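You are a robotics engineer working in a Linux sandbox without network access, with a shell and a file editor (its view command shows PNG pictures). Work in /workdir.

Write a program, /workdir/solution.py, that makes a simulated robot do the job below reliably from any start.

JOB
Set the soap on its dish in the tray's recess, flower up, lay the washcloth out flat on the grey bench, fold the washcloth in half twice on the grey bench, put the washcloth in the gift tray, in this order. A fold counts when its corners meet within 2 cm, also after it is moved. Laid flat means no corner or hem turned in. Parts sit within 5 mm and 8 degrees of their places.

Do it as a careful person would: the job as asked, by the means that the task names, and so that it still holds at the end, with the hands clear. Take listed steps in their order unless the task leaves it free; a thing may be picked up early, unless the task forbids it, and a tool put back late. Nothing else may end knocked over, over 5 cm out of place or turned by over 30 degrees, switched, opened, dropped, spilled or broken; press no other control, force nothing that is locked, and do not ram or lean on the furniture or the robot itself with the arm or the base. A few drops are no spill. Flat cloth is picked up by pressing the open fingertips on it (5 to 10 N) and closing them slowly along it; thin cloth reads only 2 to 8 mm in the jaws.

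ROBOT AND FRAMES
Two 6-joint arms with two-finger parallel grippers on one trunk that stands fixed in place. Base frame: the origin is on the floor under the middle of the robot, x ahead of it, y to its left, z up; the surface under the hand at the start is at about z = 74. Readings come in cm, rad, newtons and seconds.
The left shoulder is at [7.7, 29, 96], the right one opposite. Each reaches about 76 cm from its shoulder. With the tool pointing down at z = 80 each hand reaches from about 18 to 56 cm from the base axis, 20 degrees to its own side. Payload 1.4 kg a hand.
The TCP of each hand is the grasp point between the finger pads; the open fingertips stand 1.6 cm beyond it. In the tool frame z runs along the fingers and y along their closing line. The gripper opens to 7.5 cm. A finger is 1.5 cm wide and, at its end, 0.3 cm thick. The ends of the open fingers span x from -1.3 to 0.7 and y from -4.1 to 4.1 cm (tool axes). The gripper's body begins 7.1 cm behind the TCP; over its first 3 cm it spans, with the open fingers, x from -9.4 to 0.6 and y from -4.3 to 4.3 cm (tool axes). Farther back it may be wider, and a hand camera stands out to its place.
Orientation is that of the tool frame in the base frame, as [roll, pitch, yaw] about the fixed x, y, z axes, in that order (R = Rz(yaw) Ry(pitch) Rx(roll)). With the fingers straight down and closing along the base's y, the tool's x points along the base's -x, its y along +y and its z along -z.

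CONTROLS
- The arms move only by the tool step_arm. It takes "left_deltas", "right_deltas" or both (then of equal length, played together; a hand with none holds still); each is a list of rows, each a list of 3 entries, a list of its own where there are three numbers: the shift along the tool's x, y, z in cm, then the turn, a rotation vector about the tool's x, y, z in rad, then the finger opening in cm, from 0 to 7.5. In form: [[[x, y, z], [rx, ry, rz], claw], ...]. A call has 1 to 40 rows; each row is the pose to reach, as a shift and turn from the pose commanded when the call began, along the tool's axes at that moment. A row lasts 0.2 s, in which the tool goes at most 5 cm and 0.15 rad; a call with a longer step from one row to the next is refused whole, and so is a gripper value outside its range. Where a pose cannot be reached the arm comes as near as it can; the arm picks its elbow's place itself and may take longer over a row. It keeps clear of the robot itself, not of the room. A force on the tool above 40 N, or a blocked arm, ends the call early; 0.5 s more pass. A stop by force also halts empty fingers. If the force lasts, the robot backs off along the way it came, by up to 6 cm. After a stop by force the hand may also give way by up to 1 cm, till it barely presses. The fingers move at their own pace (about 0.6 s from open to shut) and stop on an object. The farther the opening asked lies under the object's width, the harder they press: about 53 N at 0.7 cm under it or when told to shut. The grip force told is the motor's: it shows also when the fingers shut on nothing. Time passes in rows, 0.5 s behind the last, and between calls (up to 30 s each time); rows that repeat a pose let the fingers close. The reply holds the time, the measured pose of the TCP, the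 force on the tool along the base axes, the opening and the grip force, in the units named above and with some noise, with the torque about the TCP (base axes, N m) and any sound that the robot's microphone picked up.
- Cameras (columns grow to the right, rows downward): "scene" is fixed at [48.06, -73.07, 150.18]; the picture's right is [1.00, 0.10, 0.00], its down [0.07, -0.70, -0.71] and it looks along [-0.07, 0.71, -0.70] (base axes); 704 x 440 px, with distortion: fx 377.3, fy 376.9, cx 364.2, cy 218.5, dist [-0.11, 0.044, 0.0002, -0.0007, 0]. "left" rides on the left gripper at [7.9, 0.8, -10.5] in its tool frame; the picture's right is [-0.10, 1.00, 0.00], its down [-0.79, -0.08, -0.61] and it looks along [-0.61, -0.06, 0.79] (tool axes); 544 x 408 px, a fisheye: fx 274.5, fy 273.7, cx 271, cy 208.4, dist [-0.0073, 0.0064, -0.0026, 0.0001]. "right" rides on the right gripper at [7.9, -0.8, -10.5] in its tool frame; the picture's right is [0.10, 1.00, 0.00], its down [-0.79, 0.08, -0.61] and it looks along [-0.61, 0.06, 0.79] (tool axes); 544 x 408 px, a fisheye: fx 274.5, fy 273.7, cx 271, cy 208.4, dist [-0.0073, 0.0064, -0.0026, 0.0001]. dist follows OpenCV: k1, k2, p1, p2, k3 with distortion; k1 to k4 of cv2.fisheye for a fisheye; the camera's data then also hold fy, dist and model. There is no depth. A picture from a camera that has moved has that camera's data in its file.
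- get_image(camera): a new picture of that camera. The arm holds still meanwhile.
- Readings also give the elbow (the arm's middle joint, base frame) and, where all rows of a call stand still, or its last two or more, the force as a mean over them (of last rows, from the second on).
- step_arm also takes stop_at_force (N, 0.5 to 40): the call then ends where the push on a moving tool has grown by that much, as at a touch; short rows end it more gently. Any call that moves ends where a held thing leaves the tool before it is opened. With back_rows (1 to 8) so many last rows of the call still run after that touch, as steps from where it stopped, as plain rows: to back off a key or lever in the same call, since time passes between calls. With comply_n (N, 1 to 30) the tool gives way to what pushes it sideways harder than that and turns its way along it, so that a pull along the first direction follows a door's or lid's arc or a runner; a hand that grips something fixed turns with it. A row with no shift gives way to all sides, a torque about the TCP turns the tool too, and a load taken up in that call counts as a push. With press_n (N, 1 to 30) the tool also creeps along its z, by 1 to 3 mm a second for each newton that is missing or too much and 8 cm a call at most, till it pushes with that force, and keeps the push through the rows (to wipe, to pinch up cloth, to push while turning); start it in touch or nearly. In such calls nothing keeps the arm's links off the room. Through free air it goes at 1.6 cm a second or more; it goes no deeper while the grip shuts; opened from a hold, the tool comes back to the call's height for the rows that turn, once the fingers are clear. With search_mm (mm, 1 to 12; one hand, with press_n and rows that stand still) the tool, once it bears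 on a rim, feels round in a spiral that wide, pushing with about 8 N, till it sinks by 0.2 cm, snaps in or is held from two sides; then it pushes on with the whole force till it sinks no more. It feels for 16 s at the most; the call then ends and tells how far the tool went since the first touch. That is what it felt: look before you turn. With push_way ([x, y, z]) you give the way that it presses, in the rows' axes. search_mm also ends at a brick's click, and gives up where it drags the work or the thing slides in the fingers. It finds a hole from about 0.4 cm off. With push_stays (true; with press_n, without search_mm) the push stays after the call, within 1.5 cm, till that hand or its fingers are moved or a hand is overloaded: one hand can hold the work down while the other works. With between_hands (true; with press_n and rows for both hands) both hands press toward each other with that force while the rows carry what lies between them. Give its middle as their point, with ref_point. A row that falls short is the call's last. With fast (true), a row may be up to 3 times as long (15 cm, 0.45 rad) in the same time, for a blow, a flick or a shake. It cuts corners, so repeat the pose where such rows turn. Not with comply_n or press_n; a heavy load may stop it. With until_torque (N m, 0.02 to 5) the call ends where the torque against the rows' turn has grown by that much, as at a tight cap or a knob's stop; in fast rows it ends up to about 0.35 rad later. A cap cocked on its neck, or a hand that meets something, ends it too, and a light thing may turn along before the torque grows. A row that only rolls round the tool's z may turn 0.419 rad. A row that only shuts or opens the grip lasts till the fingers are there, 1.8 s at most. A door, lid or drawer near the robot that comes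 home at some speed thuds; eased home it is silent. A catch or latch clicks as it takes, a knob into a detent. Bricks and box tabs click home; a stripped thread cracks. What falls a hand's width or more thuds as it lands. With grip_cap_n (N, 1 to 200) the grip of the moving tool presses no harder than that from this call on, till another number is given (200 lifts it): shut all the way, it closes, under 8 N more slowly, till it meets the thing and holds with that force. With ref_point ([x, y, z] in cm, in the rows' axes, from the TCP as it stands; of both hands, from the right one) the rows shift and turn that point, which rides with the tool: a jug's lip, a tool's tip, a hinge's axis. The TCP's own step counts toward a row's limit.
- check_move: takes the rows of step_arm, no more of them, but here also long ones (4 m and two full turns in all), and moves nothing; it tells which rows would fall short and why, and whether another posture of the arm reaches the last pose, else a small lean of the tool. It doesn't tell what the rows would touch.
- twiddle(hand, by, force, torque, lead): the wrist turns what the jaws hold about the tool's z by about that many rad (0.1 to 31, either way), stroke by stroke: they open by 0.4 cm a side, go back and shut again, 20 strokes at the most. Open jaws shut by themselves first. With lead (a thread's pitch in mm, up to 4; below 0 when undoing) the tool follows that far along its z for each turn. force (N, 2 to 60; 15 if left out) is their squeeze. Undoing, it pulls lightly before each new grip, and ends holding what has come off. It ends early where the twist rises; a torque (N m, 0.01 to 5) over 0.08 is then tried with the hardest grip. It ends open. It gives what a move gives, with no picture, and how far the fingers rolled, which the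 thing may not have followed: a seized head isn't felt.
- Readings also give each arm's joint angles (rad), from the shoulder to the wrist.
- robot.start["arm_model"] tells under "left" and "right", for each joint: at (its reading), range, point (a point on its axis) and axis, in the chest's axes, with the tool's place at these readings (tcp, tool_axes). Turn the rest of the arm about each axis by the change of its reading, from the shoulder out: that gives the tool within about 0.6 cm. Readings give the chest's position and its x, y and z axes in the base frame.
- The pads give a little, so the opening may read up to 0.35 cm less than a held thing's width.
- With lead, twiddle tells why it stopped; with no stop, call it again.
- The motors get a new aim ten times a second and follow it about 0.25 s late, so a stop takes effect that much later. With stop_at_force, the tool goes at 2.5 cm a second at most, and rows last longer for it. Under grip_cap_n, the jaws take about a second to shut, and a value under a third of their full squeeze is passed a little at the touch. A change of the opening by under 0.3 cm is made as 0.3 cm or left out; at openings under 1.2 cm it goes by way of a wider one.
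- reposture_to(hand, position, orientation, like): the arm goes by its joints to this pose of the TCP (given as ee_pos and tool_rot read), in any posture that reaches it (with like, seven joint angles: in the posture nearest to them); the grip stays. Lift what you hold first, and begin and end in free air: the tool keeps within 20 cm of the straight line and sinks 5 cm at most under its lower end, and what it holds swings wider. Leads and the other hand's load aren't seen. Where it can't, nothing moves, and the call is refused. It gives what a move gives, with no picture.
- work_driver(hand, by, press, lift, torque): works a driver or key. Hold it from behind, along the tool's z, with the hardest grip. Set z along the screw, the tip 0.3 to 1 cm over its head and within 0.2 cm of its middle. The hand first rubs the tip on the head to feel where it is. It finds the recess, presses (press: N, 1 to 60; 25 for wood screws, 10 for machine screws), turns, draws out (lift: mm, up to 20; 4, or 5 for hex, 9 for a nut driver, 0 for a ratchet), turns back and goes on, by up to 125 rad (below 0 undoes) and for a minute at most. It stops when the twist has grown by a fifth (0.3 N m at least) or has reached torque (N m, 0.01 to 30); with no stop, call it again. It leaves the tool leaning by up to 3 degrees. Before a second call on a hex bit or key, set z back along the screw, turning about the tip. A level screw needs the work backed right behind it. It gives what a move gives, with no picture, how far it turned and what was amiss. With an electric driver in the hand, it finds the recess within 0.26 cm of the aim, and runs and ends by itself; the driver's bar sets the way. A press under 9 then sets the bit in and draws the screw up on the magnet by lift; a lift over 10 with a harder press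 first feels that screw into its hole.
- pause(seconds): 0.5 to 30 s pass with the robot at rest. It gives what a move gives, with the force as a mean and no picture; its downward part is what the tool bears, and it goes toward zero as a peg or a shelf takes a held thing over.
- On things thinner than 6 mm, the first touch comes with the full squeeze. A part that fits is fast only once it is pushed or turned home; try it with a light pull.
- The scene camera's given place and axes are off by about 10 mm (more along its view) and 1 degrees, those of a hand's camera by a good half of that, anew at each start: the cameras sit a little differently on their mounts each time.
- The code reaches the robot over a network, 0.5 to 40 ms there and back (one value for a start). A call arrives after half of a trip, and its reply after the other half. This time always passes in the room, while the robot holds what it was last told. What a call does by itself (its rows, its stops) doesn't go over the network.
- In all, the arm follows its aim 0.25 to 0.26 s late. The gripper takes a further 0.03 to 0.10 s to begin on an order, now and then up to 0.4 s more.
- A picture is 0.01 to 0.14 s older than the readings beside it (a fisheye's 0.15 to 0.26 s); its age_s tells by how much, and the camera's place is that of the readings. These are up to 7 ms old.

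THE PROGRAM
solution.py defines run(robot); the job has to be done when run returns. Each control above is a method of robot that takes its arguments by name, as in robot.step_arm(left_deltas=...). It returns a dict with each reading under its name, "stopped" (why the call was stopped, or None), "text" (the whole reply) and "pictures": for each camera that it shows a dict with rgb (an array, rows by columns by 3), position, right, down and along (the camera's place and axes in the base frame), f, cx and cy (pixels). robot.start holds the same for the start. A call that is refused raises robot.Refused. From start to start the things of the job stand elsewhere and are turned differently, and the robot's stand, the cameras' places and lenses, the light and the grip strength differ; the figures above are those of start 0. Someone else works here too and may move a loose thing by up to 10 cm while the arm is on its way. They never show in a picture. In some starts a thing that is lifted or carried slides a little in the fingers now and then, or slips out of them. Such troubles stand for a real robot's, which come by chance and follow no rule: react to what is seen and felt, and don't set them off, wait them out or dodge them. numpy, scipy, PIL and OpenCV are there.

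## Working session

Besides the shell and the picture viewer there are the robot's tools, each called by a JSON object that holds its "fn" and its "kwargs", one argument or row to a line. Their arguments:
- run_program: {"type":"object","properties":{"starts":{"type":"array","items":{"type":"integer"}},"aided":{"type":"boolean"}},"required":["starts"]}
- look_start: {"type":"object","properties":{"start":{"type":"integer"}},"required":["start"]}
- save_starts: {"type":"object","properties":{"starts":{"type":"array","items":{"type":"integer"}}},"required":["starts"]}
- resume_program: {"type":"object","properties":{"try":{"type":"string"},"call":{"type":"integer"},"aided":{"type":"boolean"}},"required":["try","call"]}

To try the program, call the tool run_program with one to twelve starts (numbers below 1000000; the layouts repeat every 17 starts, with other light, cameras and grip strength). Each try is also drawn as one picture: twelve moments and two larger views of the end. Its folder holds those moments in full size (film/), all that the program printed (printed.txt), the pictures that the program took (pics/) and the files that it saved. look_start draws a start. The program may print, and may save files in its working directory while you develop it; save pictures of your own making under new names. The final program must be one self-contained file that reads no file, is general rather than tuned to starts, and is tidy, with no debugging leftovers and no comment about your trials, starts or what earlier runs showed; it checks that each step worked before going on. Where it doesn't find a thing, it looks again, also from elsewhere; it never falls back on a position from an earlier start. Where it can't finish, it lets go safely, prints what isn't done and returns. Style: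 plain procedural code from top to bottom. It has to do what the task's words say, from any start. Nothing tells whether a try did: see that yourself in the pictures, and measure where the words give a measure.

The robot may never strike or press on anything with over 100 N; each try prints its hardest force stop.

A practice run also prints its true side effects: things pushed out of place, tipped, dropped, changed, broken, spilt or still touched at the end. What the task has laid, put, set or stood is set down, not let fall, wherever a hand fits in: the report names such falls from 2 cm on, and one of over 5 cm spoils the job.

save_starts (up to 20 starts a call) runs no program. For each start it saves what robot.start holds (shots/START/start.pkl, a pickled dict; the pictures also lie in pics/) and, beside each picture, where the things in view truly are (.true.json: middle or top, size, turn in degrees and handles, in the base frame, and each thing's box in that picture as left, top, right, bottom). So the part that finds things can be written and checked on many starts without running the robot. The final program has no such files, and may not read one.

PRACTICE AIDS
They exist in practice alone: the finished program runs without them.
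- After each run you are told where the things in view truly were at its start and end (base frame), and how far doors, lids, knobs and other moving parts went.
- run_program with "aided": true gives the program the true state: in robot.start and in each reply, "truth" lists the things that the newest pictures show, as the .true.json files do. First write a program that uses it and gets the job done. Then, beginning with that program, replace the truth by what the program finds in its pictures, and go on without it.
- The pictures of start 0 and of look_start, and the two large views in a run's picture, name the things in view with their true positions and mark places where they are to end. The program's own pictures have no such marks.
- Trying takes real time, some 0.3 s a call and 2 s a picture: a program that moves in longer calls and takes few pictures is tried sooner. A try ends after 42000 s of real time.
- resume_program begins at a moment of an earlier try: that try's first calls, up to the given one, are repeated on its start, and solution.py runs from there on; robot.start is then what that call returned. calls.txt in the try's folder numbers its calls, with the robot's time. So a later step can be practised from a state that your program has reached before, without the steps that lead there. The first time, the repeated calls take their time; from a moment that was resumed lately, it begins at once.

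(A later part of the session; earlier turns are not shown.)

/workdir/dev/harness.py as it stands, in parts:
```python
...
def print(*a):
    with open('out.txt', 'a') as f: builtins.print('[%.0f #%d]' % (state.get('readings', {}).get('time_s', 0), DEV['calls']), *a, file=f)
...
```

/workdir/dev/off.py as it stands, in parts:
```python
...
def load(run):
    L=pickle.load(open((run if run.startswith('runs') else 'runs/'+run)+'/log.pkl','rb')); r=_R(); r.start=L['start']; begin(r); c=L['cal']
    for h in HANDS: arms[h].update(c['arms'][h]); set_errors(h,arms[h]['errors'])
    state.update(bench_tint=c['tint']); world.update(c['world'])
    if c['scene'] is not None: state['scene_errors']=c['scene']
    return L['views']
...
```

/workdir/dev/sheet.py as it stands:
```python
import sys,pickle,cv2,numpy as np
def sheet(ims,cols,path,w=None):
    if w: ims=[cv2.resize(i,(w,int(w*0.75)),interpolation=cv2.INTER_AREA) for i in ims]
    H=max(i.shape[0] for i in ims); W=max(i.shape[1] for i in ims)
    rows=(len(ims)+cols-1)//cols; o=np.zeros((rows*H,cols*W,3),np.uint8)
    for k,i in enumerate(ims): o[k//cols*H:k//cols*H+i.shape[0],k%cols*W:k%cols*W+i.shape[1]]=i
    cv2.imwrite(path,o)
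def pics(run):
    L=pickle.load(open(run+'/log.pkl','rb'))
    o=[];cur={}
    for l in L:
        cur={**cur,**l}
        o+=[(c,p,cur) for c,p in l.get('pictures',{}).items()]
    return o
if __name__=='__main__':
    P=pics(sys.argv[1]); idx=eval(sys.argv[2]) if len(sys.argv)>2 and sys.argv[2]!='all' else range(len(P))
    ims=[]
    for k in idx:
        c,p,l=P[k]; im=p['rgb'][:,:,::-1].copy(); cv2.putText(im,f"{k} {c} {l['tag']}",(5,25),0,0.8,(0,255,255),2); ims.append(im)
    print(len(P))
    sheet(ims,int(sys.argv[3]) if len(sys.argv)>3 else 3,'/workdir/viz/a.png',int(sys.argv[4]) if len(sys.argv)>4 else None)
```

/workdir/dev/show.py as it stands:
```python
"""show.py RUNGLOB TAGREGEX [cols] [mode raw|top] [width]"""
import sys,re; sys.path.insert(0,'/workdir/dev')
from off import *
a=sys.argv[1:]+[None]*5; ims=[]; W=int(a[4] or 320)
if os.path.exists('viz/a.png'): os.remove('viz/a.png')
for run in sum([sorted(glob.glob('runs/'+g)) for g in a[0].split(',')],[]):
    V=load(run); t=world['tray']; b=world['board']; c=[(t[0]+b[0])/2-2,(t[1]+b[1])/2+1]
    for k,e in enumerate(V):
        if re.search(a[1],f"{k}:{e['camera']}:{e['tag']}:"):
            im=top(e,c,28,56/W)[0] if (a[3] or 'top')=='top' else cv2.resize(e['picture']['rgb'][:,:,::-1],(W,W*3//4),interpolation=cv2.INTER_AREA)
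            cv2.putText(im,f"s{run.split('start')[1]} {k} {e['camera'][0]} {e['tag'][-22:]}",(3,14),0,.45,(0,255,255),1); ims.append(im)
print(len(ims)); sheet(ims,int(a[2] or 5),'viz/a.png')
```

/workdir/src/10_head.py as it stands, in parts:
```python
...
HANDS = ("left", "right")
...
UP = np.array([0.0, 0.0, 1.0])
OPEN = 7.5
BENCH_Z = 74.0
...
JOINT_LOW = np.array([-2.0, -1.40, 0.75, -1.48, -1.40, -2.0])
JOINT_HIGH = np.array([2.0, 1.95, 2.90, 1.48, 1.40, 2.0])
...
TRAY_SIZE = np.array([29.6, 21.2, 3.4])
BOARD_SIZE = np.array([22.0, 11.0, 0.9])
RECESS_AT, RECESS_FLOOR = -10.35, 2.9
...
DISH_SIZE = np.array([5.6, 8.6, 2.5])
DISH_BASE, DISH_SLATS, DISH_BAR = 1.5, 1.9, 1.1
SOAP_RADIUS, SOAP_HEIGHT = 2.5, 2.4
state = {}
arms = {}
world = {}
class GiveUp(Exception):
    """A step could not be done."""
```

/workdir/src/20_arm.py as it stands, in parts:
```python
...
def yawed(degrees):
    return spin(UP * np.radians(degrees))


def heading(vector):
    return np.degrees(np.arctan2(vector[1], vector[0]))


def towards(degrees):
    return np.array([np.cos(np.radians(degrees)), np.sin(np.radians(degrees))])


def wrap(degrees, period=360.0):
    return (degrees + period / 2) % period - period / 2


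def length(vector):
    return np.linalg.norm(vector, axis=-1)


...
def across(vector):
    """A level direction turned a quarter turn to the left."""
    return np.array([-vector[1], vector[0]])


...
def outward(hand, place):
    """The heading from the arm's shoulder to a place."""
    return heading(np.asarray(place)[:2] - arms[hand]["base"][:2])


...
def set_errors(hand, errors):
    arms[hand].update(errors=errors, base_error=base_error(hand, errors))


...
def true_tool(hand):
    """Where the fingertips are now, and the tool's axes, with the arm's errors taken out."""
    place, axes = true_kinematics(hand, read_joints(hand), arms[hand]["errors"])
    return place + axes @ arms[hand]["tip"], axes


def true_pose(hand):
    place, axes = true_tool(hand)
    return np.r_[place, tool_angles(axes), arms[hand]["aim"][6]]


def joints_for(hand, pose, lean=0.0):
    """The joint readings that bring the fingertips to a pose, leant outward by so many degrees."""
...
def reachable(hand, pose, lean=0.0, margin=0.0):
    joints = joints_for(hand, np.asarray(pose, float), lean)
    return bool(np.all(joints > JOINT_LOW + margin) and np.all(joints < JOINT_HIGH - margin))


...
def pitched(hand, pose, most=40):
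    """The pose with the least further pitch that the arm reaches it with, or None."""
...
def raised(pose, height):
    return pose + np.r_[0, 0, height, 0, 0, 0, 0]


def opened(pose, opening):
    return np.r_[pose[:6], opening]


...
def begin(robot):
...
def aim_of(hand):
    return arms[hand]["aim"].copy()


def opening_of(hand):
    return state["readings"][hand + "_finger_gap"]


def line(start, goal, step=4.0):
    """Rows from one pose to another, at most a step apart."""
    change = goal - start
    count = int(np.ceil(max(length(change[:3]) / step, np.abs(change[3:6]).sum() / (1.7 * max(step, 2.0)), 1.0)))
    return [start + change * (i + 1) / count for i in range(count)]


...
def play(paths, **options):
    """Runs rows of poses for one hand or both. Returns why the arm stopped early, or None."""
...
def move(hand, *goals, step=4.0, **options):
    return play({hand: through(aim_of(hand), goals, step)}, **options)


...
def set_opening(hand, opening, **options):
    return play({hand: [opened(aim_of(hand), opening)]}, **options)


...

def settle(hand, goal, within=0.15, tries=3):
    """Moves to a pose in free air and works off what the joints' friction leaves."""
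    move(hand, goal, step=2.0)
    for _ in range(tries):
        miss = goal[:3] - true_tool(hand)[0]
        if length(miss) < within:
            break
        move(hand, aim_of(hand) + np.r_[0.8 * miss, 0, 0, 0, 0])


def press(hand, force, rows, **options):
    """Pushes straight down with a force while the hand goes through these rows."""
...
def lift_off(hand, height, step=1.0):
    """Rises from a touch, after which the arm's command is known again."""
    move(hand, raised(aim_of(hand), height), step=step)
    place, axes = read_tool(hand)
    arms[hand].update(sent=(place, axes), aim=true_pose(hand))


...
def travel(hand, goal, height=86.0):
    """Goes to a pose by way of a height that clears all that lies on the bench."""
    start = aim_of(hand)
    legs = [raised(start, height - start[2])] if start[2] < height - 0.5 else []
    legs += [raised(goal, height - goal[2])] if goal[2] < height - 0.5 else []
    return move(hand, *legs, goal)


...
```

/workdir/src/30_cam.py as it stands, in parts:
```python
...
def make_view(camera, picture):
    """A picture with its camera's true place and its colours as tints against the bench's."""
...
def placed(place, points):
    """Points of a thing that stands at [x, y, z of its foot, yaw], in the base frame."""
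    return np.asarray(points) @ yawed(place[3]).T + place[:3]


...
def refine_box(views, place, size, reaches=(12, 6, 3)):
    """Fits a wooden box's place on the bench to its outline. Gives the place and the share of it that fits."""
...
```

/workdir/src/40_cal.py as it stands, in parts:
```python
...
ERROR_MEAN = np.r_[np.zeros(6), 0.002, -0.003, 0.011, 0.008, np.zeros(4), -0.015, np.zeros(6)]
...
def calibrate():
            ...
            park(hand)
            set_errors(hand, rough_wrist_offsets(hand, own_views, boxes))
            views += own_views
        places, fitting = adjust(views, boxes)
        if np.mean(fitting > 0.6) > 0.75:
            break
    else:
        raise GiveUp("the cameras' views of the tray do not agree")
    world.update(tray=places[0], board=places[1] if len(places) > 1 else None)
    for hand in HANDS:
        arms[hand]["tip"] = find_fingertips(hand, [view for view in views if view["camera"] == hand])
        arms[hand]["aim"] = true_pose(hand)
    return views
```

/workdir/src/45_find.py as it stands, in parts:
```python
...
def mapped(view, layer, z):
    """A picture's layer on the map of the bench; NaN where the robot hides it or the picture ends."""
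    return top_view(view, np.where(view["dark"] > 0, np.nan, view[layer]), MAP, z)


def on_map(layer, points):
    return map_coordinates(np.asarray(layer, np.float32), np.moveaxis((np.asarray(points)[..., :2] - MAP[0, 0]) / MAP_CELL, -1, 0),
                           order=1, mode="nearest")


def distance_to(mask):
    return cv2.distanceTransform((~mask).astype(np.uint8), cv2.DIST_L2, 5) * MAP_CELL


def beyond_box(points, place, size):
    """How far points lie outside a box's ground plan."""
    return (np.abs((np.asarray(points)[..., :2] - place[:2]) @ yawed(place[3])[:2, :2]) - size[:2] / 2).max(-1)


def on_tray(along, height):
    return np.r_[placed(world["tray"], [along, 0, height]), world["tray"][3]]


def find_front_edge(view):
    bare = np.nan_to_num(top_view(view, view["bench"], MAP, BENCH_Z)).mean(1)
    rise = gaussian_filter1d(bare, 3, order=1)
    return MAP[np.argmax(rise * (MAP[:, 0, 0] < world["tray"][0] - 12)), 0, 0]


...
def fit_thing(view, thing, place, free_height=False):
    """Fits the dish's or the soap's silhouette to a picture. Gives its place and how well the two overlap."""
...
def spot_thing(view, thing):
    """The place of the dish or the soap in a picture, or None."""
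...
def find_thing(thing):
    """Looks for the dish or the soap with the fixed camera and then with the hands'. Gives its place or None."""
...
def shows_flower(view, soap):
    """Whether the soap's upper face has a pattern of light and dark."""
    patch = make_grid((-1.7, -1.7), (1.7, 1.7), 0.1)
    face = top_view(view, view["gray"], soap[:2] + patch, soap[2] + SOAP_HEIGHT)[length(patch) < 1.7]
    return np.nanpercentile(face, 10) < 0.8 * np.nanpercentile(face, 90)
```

```bash
cd /workdir && cat > src/50_things.py <<'E'

# ---------------------------------------------------------------- moving the dish and the soap

WIDTH = {"dish": DISH_SIZE[0], "soap": 2 * SOAP_RADIUS}
GRIP_HEIGHT = 1.1
PITCHES = (0, 6, -6, 12, -12, 18, -18, 24, 30, 36)


def room_around(thing, place):
    """For each point of the bench, the distance to the nearest thing but this one, and to the cloth."""
    view = look("scene")
    cloth = mapped(view, "cloth", BENCH_Z + 1.0) > 0.5
    taken = cloth | (mapped(view, "dish", BENCH_Z + 1.2) > 0.5) | (mapped(view, "soap", BENCH_Z + 1.2) > 0.5)
    taken &= length(MAP - place[:2]) > (5.6 if thing == "dish" else 3.6)
    taken = cv2.morphologyEx(taken.astype(np.uint8), cv2.MORPH_OPEN, np.ones((3, 3), np.uint8)) > 0
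    taken |= beyond_box(MAP, world["tray"], TRAY_SIZE) < 0
    world.update(room=distance_to(taken), heap=cv2.morphologyEx(cloth.astype(np.uint8), cv2.MORPH_OPEN, np.ones((9, 9), np.uint8)))


def grips(hand, thing, place, pitch):
    """The poses of this pitch in which a hand can hold a thing that stands at a place, the roomiest first."""
    out = outward(hand, place)
    turns = wrap(place[3] + np.array([90, -90]) - out) if thing == "dish" else np.array([0, 25, -25, 50, -50, 75, -75])
    poses = [np.r_[place[:2], place[2] + GRIP_HEIGHT + abs(pitch) / 150, out + turn, pitch, 0, OPEN] for turn in turns]
    poses = [pose for pose in poses if all(reachable(hand, raised(pose, up), margin=0.04) for up in (0, 4))]

    def cramped(pose):
        fingers = pose[:2] + np.outer([-4.2, 4.2], across(towards(pose[3])))
        return -min(on_map(world["room"], fingers).min(), 1.5) + abs(pose[3] - out) / 200

    return sorted(poses, key=cramped)


def common_pitch(hand, thing, start, goal):
    """The least pitch with which a hand holds a thing upright at both places, or None."""
    return next((pitch for pitch in PITCHES if grips(hand, thing, start, pitch) and grips(hand, thing, goal, pitch)), None)


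def free_places(thing):
    """Places on the bare bench with room for a thing, the nearest to the right arm first."""
    room = np.minimum(world["room"], MAP[..., 0] - world["front"])
    if world["board"] is not None:
        room = np.minimum(room, beyond_box(MAP, world["board"], BOARD_SIZE) + 1.0)
    points, room = MAP[::6, ::6].reshape(-1, 2), room[::6, ::6].ravel()
    cost = length(points - arms["right"]["base"][:2]).clip(45) + length(points - arms["left"]["base"][:2]).clip(45)
    cost += 4 * np.maximum((7.0 if thing == "dish" else 5.5) - room, 0) + 0.05 * points[:, 1]
    return [np.r_[points[i], BENCH_Z, 0] for i in np.argsort(cost)[:150] if room[i] > (4.5 if thing == "dish" else 3.5)]


def plan_move(thing, place, goal):
    """The next move toward a goal, as hand, pitch and where to set the thing down; None if it is out of reach."""
    direct = common_pitch("right", thing, place, goal)
    if direct is not None and direct <= 24:
        return "right", direct, goal
    best = (np.inf, None)
    for spot in free_places(thing)[:12] if any(grips("left", thing, place, pitch) for pitch in PITCHES) else []:
        for yaw in range(-90, 90, 15) if thing == "dish" else (0,):
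            stop = np.r_[spot[:3], yaw]
            second = common_pitch("right", thing, stop, goal)
            first = None if second is None else common_pitch("left", thing, place, stop)
            if first is not None and abs(first) + 2 * abs(second) < best[0]:
                best = abs(first) + 2 * abs(second), ("left", first, stop)
        if best[0] <= 24:
            break
    if direct is not None and 2 * direct <= best[0] + 12:
        return "right", direct, goal
    return best[1]


def draw_nearer(thing, place):
    """Pulls a thing that no grip reaches toward the robot, with the fingertips pressed on top of it."""
    hand = min(HANDS, key=lambda hand: length(place[:2] - arms[hand]["base"][:2]))
    out = outward(hand, place)
    ways = [-towards(out + turn) for turn in (0, 15, -15, 30, -30, 45, -45)]
    room = world["room"] if world["board"] is None else np.minimum(
        world["room"], np.abs(beyond_box(MAP, world["board"], BOARD_SIZE)))
    way = max(ways, key=lambda way: min(on_map(room, [place[:2] + 9 * way])[0], 6.0))
    top = place[2] + (DISH_SLATS if thing == "dish" else SOAP_HEIGHT)
    pose = pitched(hand, np.r_[place[:2], top + 1.2, out, 0, 0, 2.0], most=50)
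    if pose is None:
        raise GiveUp(f"the {thing} is out of reach")
    travel(hand, raised(pose, 3))
    settle(hand, pose, within=0.3)
    start = aim_of(hand)
    press(hand, 6, [start] * 8 + line(start, start + np.r_[9 * way, np.zeros(5)], step=0.6))
    lift_off(hand, 5.0, step=2.0)


def holds(hand, thing):
    return abs(opening_of(hand) - WIDTH[thing] + 0.15) < 0.5


def sight_near(hand, thing, place):
    """The place of a thing that is expected close under the hand, or None."""
    view = look(hand)
    found, overlap = fit_thing(view, thing, place)
    if overlap < 0.85 or length(found[:2] - place[:2]) > 2.5:
        found = spot_thing(view, thing)
    if found is None:
        return None
    lying, overlap = fit_thing(view, thing, found, free_height=True)
    return lying if lying[2] > found[2] + 0.9 and overlap > 0.8 else found


def pick_up(hand, thing, place, pitch):
    """Grips a thing and lifts it a little. Tells whether the hand holds it."""
    for _ in range(3):
        poses = grips(hand, thing, place, pitch)
        if not poses:
            return False
        near = length(aim_of(hand)[:2] - place[:2]) < 4 and abs(aim_of(hand)[3] - poses[0][3]) < 20
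        if (move if near else travel)(hand, raised(poses[0], 4.0)):
            return False
        expected, place = place, sight_near(hand, thing, place)
        if place is None:
            return False
        if length(place[:2] - expected[:2]) < 1.5:
            break
    poses = grips(hand, thing, place, pitch)
    if not poses:
        return False
    pose = min(poses, key=lambda pose: abs(pose[3] - aim_of(hand)[3]))
    settle(hand, raised(pose, 2.2), within=0.2)
    blocked = move(hand, aim_of(hand) + np.r_[pose[:3] - true_tool(hand)[0], 0, 0, 0, 0], step=0.8)
    if not blocked and true_tool(hand)[0][2] < pose[2] + 0.7:
        settle(hand, pose, tries=1, from_here=True)
        set_opening(hand, 0.0, grip_cap_n=35)
        state["readings"].update(state["robot"].pause(seconds=0.5))
        state["held"] = in_hand(hand, place)
        if holds(hand, thing) and not move(hand, raised(aim_of(hand), 1.5), step=1.0) and holds(hand, thing):
            return True
    release(hand)
    return False


def in_hand(hand, place):
    """A held thing's place from the fingertips, along the hand's heading. The jaws centre and square it."""
    pose = true_pose(hand)
    return np.r_[(place[:2] - pose[:2]) @ towards(pose[3]), 0, place[2] - pose[2], 90]


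def check_in_hand(hand, thing):
    """Measures again where the held thing sits in the fingers."""
    view, pose = look(hand), true_pose(hand)
    expected = np.r_[placed(pose[:4], state["held"][:3]), pose[3] + 90]
    found, overlap = fit_thing(view, thing, expected)
    if overlap > 0.75:
        state["held"] = in_hand(hand, found)
    return view


def release(hand):
    play({hand: [opened(aim_of(hand), opening) for opening in (6.2, 6.8, OPEN, OPEN)]})
    lift_off(hand, 4.5, step=1.5)


def carrying_height(start, goal):
    """How high a thing's foot is carried: over the tray's rim, and over the cloth where that lies in the way."""
    way = np.linspace(start[:2], goal[:2], 40)
    over_cloth = on_map(distance_to(world["heap"] > 0), way).min() < 1.5
    over_tray = beyond_box(way, world["tray"], TRAY_SIZE).min() < 5
    over_others = on_map(world["room"], way).min() < 4
    return max(BENCH_Z + (7.5 if over_cloth else 4.4 if over_tray else 4.0 if over_others else 2.0), goal[2] + 1.5)


def set_down(hand, thing, goal, pitch, snug):
    """Carries the held thing to its goal and lets go of it there. Tells whether it was still held."""
    poses = grips(hand, thing, goal, pitch)
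    pose = opened(min(poses, key=lambda pose: abs(pose[3] - aim_of(hand)[3])), 0.0)

    def holding_it_at(height):
        return np.r_[goal[:3] + UP * height - yawed(pose[3]) @ state["held"][:3], pose[3:]]

    height = carrying_height(aim_of(hand), goal) - goal[2]
    start = aim_of(hand)
    start[2] = max(start[2], holding_it_at(height)[2])
    if move(hand, start, holding_it_at(height), holding_it_at(1.5), step=2.5) or not holds(hand, thing):
        return False
    check_in_hand(hand, thing)
    settle(hand, holding_it_at(1.0), within=0.08 if snug else 0.3)
    if not holds(hand, thing):
        return False
    if snug and thing == "dish":
        press(hand, 8, [aim_of(hand)] * 6, search_mm=6)
    else:
        press(hand, 3, [aim_of(hand)] * 7)
    release(hand)
    return True


def goal_of(thing):
    return on_tray(RECESS_AT, RECESS_FLOOR) if thing == "dish" else world["dish"] + np.r_[0, 0, DISH_SLATS, 0]


def seated(thing, place):
    """Looks at a thing in the tray from close by and tells whether it sits in its place."""
    goal = goal_of(thing)
    if length(place[:2] - goal[:2]) > 2.0:
        return False
    views = []
    for yaw, pitch in ((0, 0), (60, 10)):
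        travel("right", np.r_[goal[:2] + 3 * towards(goal[3] + yaw), goal[2] + 9, goal[3] + yaw, pitch, 0, OPEN])
        views.append(look("right"))
    place = np.mean([fit_thing(view, thing, goal)[0] for view in views], 0)
    if thing == "dish":
        world["dish"] = place
        tray = refine_box(views, world["tray"], TRAY_SIZE, (10, 6, 3))[0]
        goal = np.r_[placed(tray, [RECESS_AT, 0, RECESS_FLOOR]), tray[3]]
    elif not shows_flower(views[0], place):
        raise GiveUp("the soap does not lie flower up")
    miss = (place[:2] - goal[:2]) @ yawed(goal[3])[:2, :2]
    print(f"the {thing} is {miss[0]:.2f}, {miss[1]:.2f} cm from its place")
    return np.abs(miss).max() < 0.33 and (thing == "soap" or abs(wrap(place[3] - goal[3], 180)) < 5)


def put_in_tray(thing):
    """Brings the dish into the recess, or the soap onto the dish, by as many moves as that takes."""
    for _ in range(12):
        place = find_thing(thing)
        if place is None:
            uncover(thing)
            continue
        room_around(thing, place)
        if seated(thing, place):
            return
        plan = plan_move(thing, place, goal_of(thing))
        if plan is None:
            draw_nearer(thing, place)
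            continue
        hand, pitch, stop = plan
        if pick_up(hand, thing, place, pitch) and not set_down(hand, thing, stop, pitch, snug=hand == "right"):
            put_down_here(hand, thing)
    raise GiveUp(f"the {thing} would not sit in its place")


def put_down_here(hand, thing):
    """Ends a move that went wrong: what the hand still holds is lowered till it stands."""
    if holds(hand, thing):
        press(hand, 3, [aim_of(hand)] * 30)
    release(hand)
E
python3 - <<'E'
s=open('/workdir/src/20_arm.py').read()
s=s.replace('''def settle(hand, goal, within=0.15, tries=3):
    """Moves to a pose in free air and works off what the joints' friction leaves."""
    move(hand, goal, step=2.0)
''','''def settle(hand, goal, within=0.15, tries=3, from_here=False):
    """Moves to a pose in free air and works off what the joints' friction leaves."""
    if not from_here:
        move(hand, goal, step=2.0)
''')
open('/workdir/src/20_arm.py','w').write(s)
s=open('/workdir/src/40_cal.py').read()
s=s.replace('''    world.update(tray=places[0], board=places[1] if len(places) > 1 else None)
''','''    world.update(tray=np.r_[places[0][:3], wrap(places[0][3], 180)], board=places[1] if len(places) > 1 else None)
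    world["front"] = find_front_edge(views[0])
''').replace('''    return views
''','')
open('/workdir/src/40_cal.py','w').write(s)
E
cat > dev/b5.py <<'E'
import sys,json; sys.path.insert(0,'/workdir/dev')
from off import *
for s in range(17):
    S=pickle.load(open(f'shots/{s}/start.pkl','rb')); r=type('R',(),{})(); r.start=S; begin(r); v=make_view('scene',S['pictures']['scene'])
    look=lambda c: v
    T={}
    for f in sorted(glob.glob(f'/workdir/shots/{s}/pics/*.true.json')):
        for x in json.load(open(f))['things']: T[x['name']]=x
    pl=lambda n: np.r_[T[n]['centre'][:2],T[n]['foot_top_z'][0],wrap(T[n]['yaw'],180)]
    world.update(tray=pl('wooden gift tray'),board=pl('dish board'),front=T['grey bench']['top'][0]-41); world['dish']=goal_of('dish'); o=[]
    for thing,n in (('dish','soap dish'),('soap','round soap')):
        t0=time.time(); room_around(thing,pl(n)); p=plan_move(thing,pl(n),goal_of(thing)); o+=[thing,p and (p[0],p[1],p[2].round().tolist())]
        if p and p[0]=='left': o+=[common_pitch('right',thing,p[2],goal_of(thing)),'room%.1f'%on_map(world['room'],[p[2]])[0]]
        o+=['%.0fs'%(time.time()-t0)]
    print(s,*o)
E
python3 dev/b5.py
```

```text
Traceback (most recent call last):
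  File "/workdir/dev/b5.py", line 12, in <module>
    t0=time.time(); room_around(thing,pl(n)); p=plan_move(thing,pl(n),goal_of(thing)); o+=[thing,p and (p[0],p[1],p[2].round().tolist())]
                    ~~~~~~~~~~~^^^^^^^^^^^^^
  File "<string>", line 908, in room_around
  File "<string>", line 490, in look
AttributeError: 'R' object has no attribute 'get_image'
```

```bash
cd /workdir && sed -i 's/    look=lambda c: v/    import off; off.look=lambda c: v/' dev/b5.py && python3 dev/b5.py
```

```text
0 dish ('left', 0, [40.0, 0.0, 74.0, -90.0]) 0 room7.9 0s soap ('left', 0, [38.0, 0.0, 74.0, 0.0]) 0 room9.3 0s
1 dish ('left', 0, [36.0, -3.0, 74.0, -90.0]) 0 room8.5 0s soap ('right', 18, [38.0, -38.0, 79.0, 15.0]) 0s
2 dish ('left', 0, [25.0, -12.0, 74.0, -90.0]) 0 room7.0 0s soap ('right', 0, [28.0, -31.0, 79.0, 2.0]) 0s
3 dish ('left', 0, [30.0, -8.0, 74.0, -90.0]) 0 room7.8 0s soap ('right', 24, [37.0, -30.0, 79.0, -15.0]) 0s
4 dish ('left', 0, [36.0, -2.0, 74.0, -90.0]) 0 room6.6 0s soap ('left', 24, [36.0, -3.0, 74.0, 0.0]) 0 room5.8 0s
5 dish ('right', 0, [37.0, -32.0, 77.0, 0.0]) 0s soap ('left', 0, [34.0, -4.0, 74.0, 0.0]) 0 room5.9 0s
6 dish ('right', 18, [48.0, -42.0, 77.0, 8.0]) 0s soap ('right', 0, [48.0, -42.0, 79.0, 8.0]) 0s
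7 dish ('left', 0, [25.0, -3.0, 74.0, -90.0]) 0 room8.0 0s soap ('left', 0, [24.0, -8.0, 74.0, 0.0]) 0 room5.8 0s
8 dish ('right', 36, [44.0, -44.0, 77.0, 22.0]) 0s soap ('right', 24, [44.0, -44.0, 79.0, 22.0]) 0s
9 dish ('left', 0, [30.0, -8.0, 74.0, -90.0]) 0 room8.9 0s soap ('left', 0, [28.0, -9.0, 74.0, 0.0]) 0 room10.1 0s
10 dish ('left', 0, [30.0, -8.0, 74.0, -90.0]) 0 room7.8 0s soap ('right', 12, [32.0, -30.0, 79.0, -2.0]) 0s
11 dish ('left', 0, [30.0, -3.0, 74.0, -90.0]) 0 room7.3 0s soap ('left', 30, [28.0, -9.0, 74.0, 0.0]) 0 room8.4 0s
12 dish ('left', 0, [40.0, 2.0, 74.0, -90.0]) 0 room7.0 0s soap ('right', 18, [42.0, -28.0, 79.0, -5.0]) 0s
13 dish ('left', 0, [30.0, 3.0, 74.0, -90.0]) 0 room7.4 0s soap ('right', 18, [37.0, -37.0, 79.0, 6.0]) 0s
14 dish None 0s soap ('right', 0, [40.0, -38.0, 79.0, 8.0]) 0s
15 dish ('left', 0, [30.0, 9.0, 74.0, -90.0]) 0 room7.2 0s soap ('right', 30, [38.0, -31.0, 79.0, -11.0]) 0s
16 dish ('left', 0, [30.0, -8.0, 74.0, -90.0]) 0 room7.0 0s soap ('right', 24, [39.0, -27.0, 79.0, 1.0]) 0s
```

```bash
cd /workdir && python3 dev/show.py '009_start0,009_start26,009_start37,009_start43,009_start54,009_start60,008_start10,008_start9' ':(heap|kite|offset):' 6 top 300
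```

```text
25
```

View /workdir/viz/a.png

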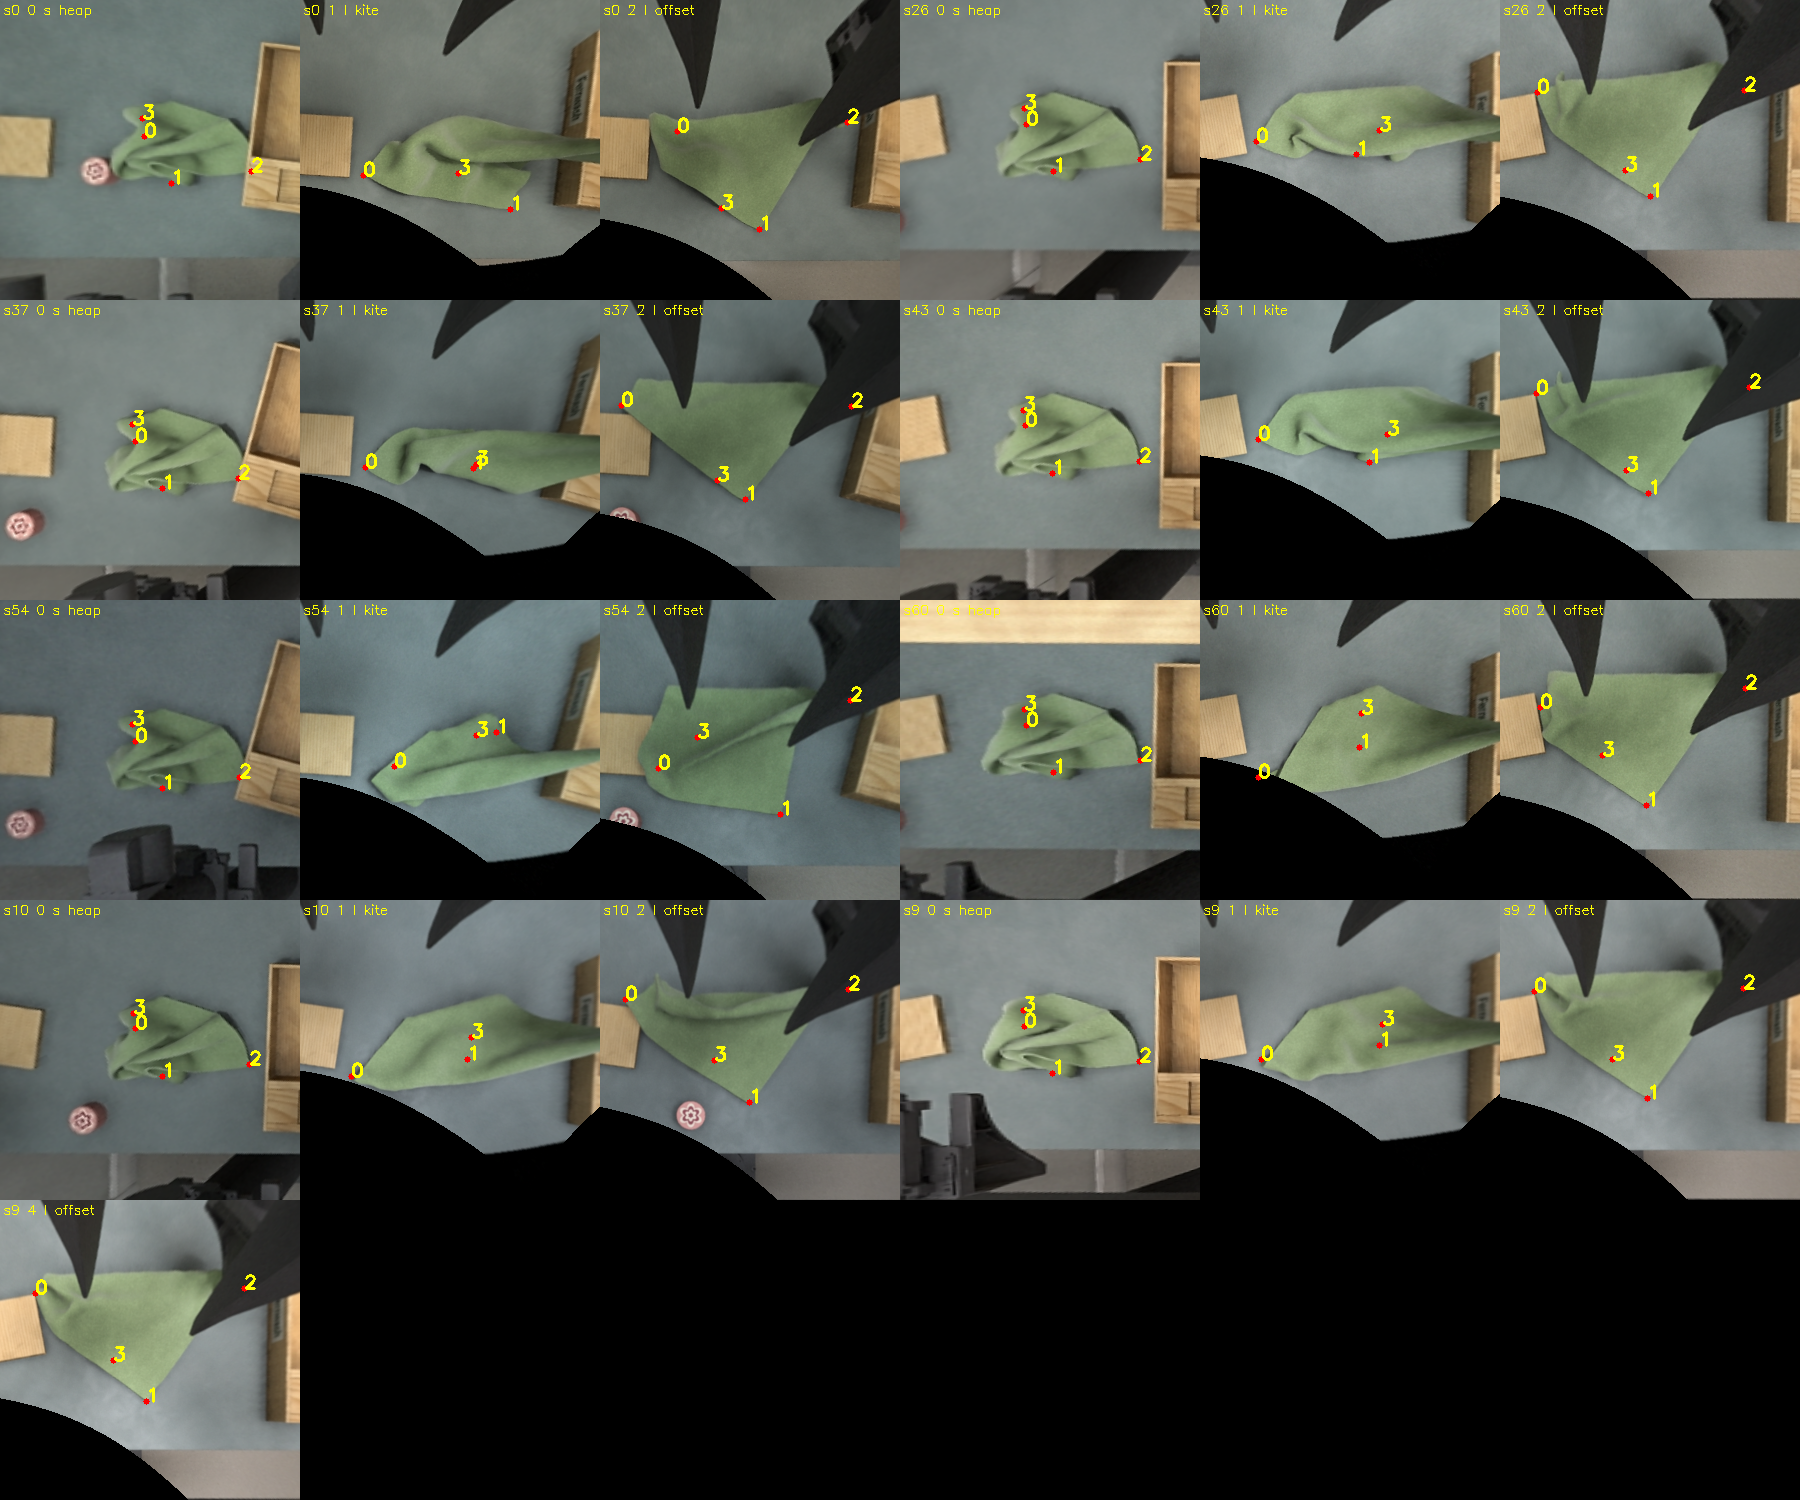

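```bash
cd /workdir && python3 - <<'E'
import sys; sys.path.insert(0,'/workdir/dev')
from sheet import *
import glob
f=[sorted(glob.glob(f'runs/{r}/film/*.png'))[0] for r in ('009_start60','009_start3','004_start13','009_start20','009_start37','009_start54')]
sheet([cv2.resize(cv2.imread(x),(560,350)) for x in f],3,'viz/a.png')
E
```

```text
(no output)
```

View /workdir/viz/a.png

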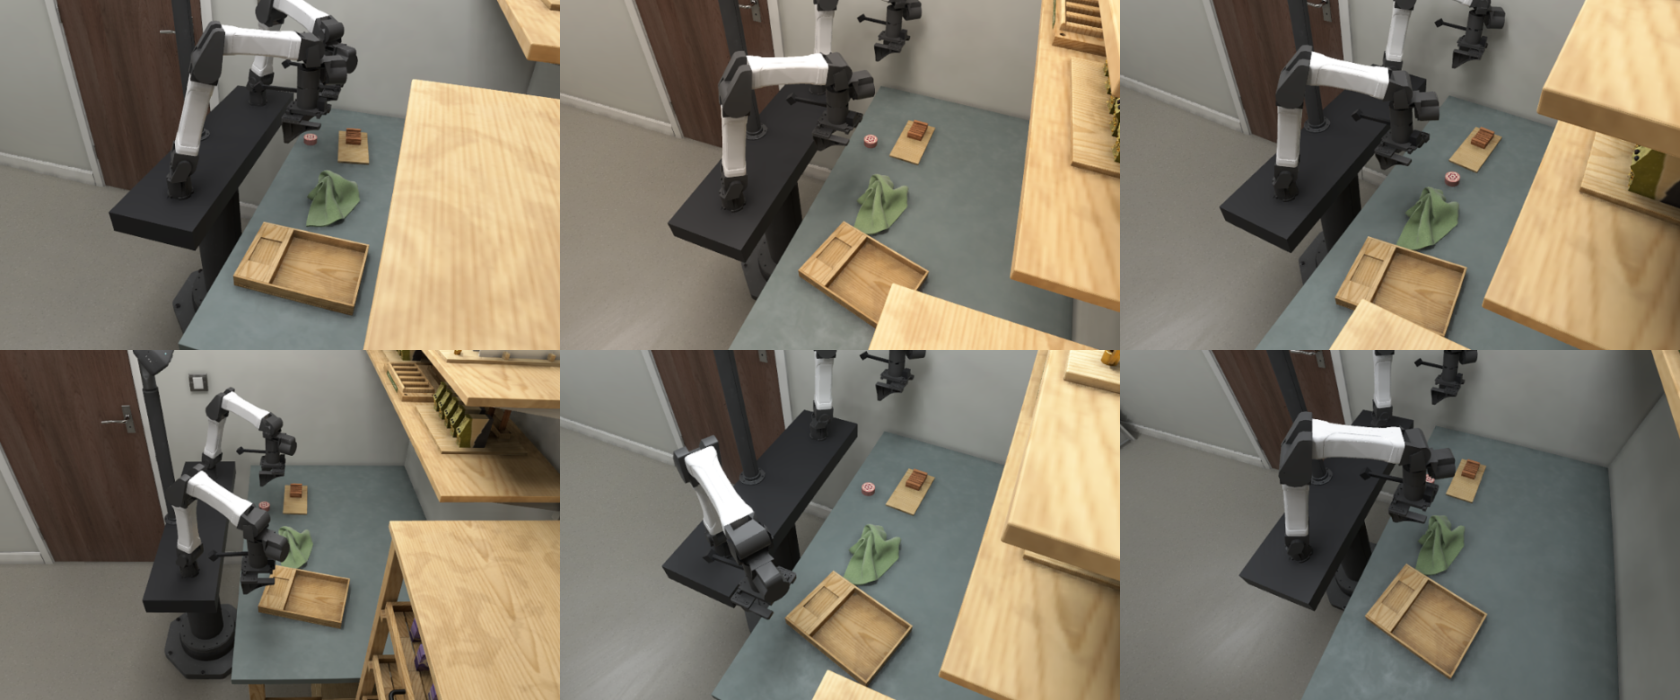

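```bash
cd /workdir
cat > dev/b6.py <<'E'
import sys,json; sys.path.insert(0,'/workdir/dev')
from off import *
load('009_start37')
for h in HANDS: set_errors(h,ERROR_MEAN)
for x in (22,24,26,28):
  for y in (5,15,22):
    for z in (74.5,83): print(x,y,z,joints_for('left',np.array([x,y,z,-90,24,5,0.])),end=' ')
    print()
print(JOINT_LOW,JOINT_HIGH)
S=pickle.load(open('shots/0/start.pkl','rb')); print(S['arm_model']['left']['range'])
E_=[]
for f in glob.glob('shots/*/pics/*scene.json')+glob.glob('runs/009*/pics/*scene.json')[::9]:
    E_.append(json.load(open(f))['position'])
E_=np.array(E_); print(E_.min(0),E_.max(0),np.sort(E_[:,0]).round())
E
python3 dev/b6.py
```

```text
22 5 74.5 [-0.99  0.32  2.5  -0.08 -0.16 -0.53] 22 5 83 [-0.99  0.04  2.37  0.33 -0.16 -0.53] 
22 15 74.5 [-0.7   0.11  2.79 -0.1  -0.27 -0.8 ] 22 15 83 [-0.69 -0.26  2.62  0.44 -0.27 -0.81] 
22 22 74.5 [-0.35  0.01  2.89  0.02 -0.37 -1.16] 22 22 83 [-0.35 -0.4   2.7   0.62 -0.37 -1.16] 
24 5 74.5 [-0.93  0.35  2.45 -0.05 -0.19 -0.58] 24 5 83 [-0.93  0.08  2.33  0.35 -0.19 -0.59] 
24 15 74.5 [-0.64  0.16  2.72 -0.07 -0.29 -0.87] 24 15 83 [-0.63 -0.18  2.57  0.44 -0.29 -0.87] 
24 22 74.5 [-0.31  0.08  2.82  0.04 -0.37 -1.2 ] 24 22 83 [-0.31 -0.3   2.64  0.59 -0.38 -1.2 ] 
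26 5 74.5 [-0.87  0.38  2.39 -0.01 -0.21 -0.64] 26 5 83 [-0.87  0.13  2.27  0.36 -0.21 -0.64] 
26 15 74.5 [-0.58  0.21  2.65 -0.03 -0.3  -0.92] 26 15 83 [-0.58 -0.11  2.51  0.44 -0.31 -0.92] 
26 22 74.5 [-0.28  0.14  2.74  0.06 -0.38 -1.23] 26 22 83 [-0.28 -0.21  2.58  0.58 -0.38 -1.23] 
28 5 74.5 [-0.82  0.42  2.33  0.02 -0.22 -0.68] 28 5 83 [-0.82  0.18  2.21  0.38 -0.23 -0.69] 
28 15 74.5 [-0.54  0.26  2.58  0.01 -0.32 -0.96] 28 15 83 [-0.54 -0.04  2.44  0.45 -0.32 -0.97] 
28 22 74.5 [-0.25  0.2   2.66  0.1  -0.39 -1.26] 28 22 83 [-0.25 -0.12  2.51  0.57 -0.39 -1.26] 
[-2.   -1.4   0.75 -1.48 -1.4  -2.  ] [2.   1.95 2.9  1.48 1.4  2.  ]
[[-2.58309, 3.01942], [-1.53589, 2.05949], [0.0, 0.0], [0.03491, 3.05433], [-1.53589, 1.53589], [0.03491, 3.10669], [-2.05949, 2.05949]]
[  37.28 -135.02  138.17] [ 75.84 -51.67 195.91] [37. 38. 48. 48. 50. 51. 51. 52. 56. 62. 63. 63. 63. 65. 66. 67. 68. 68. 70. 70. 70. 71. 73. 76.]
```

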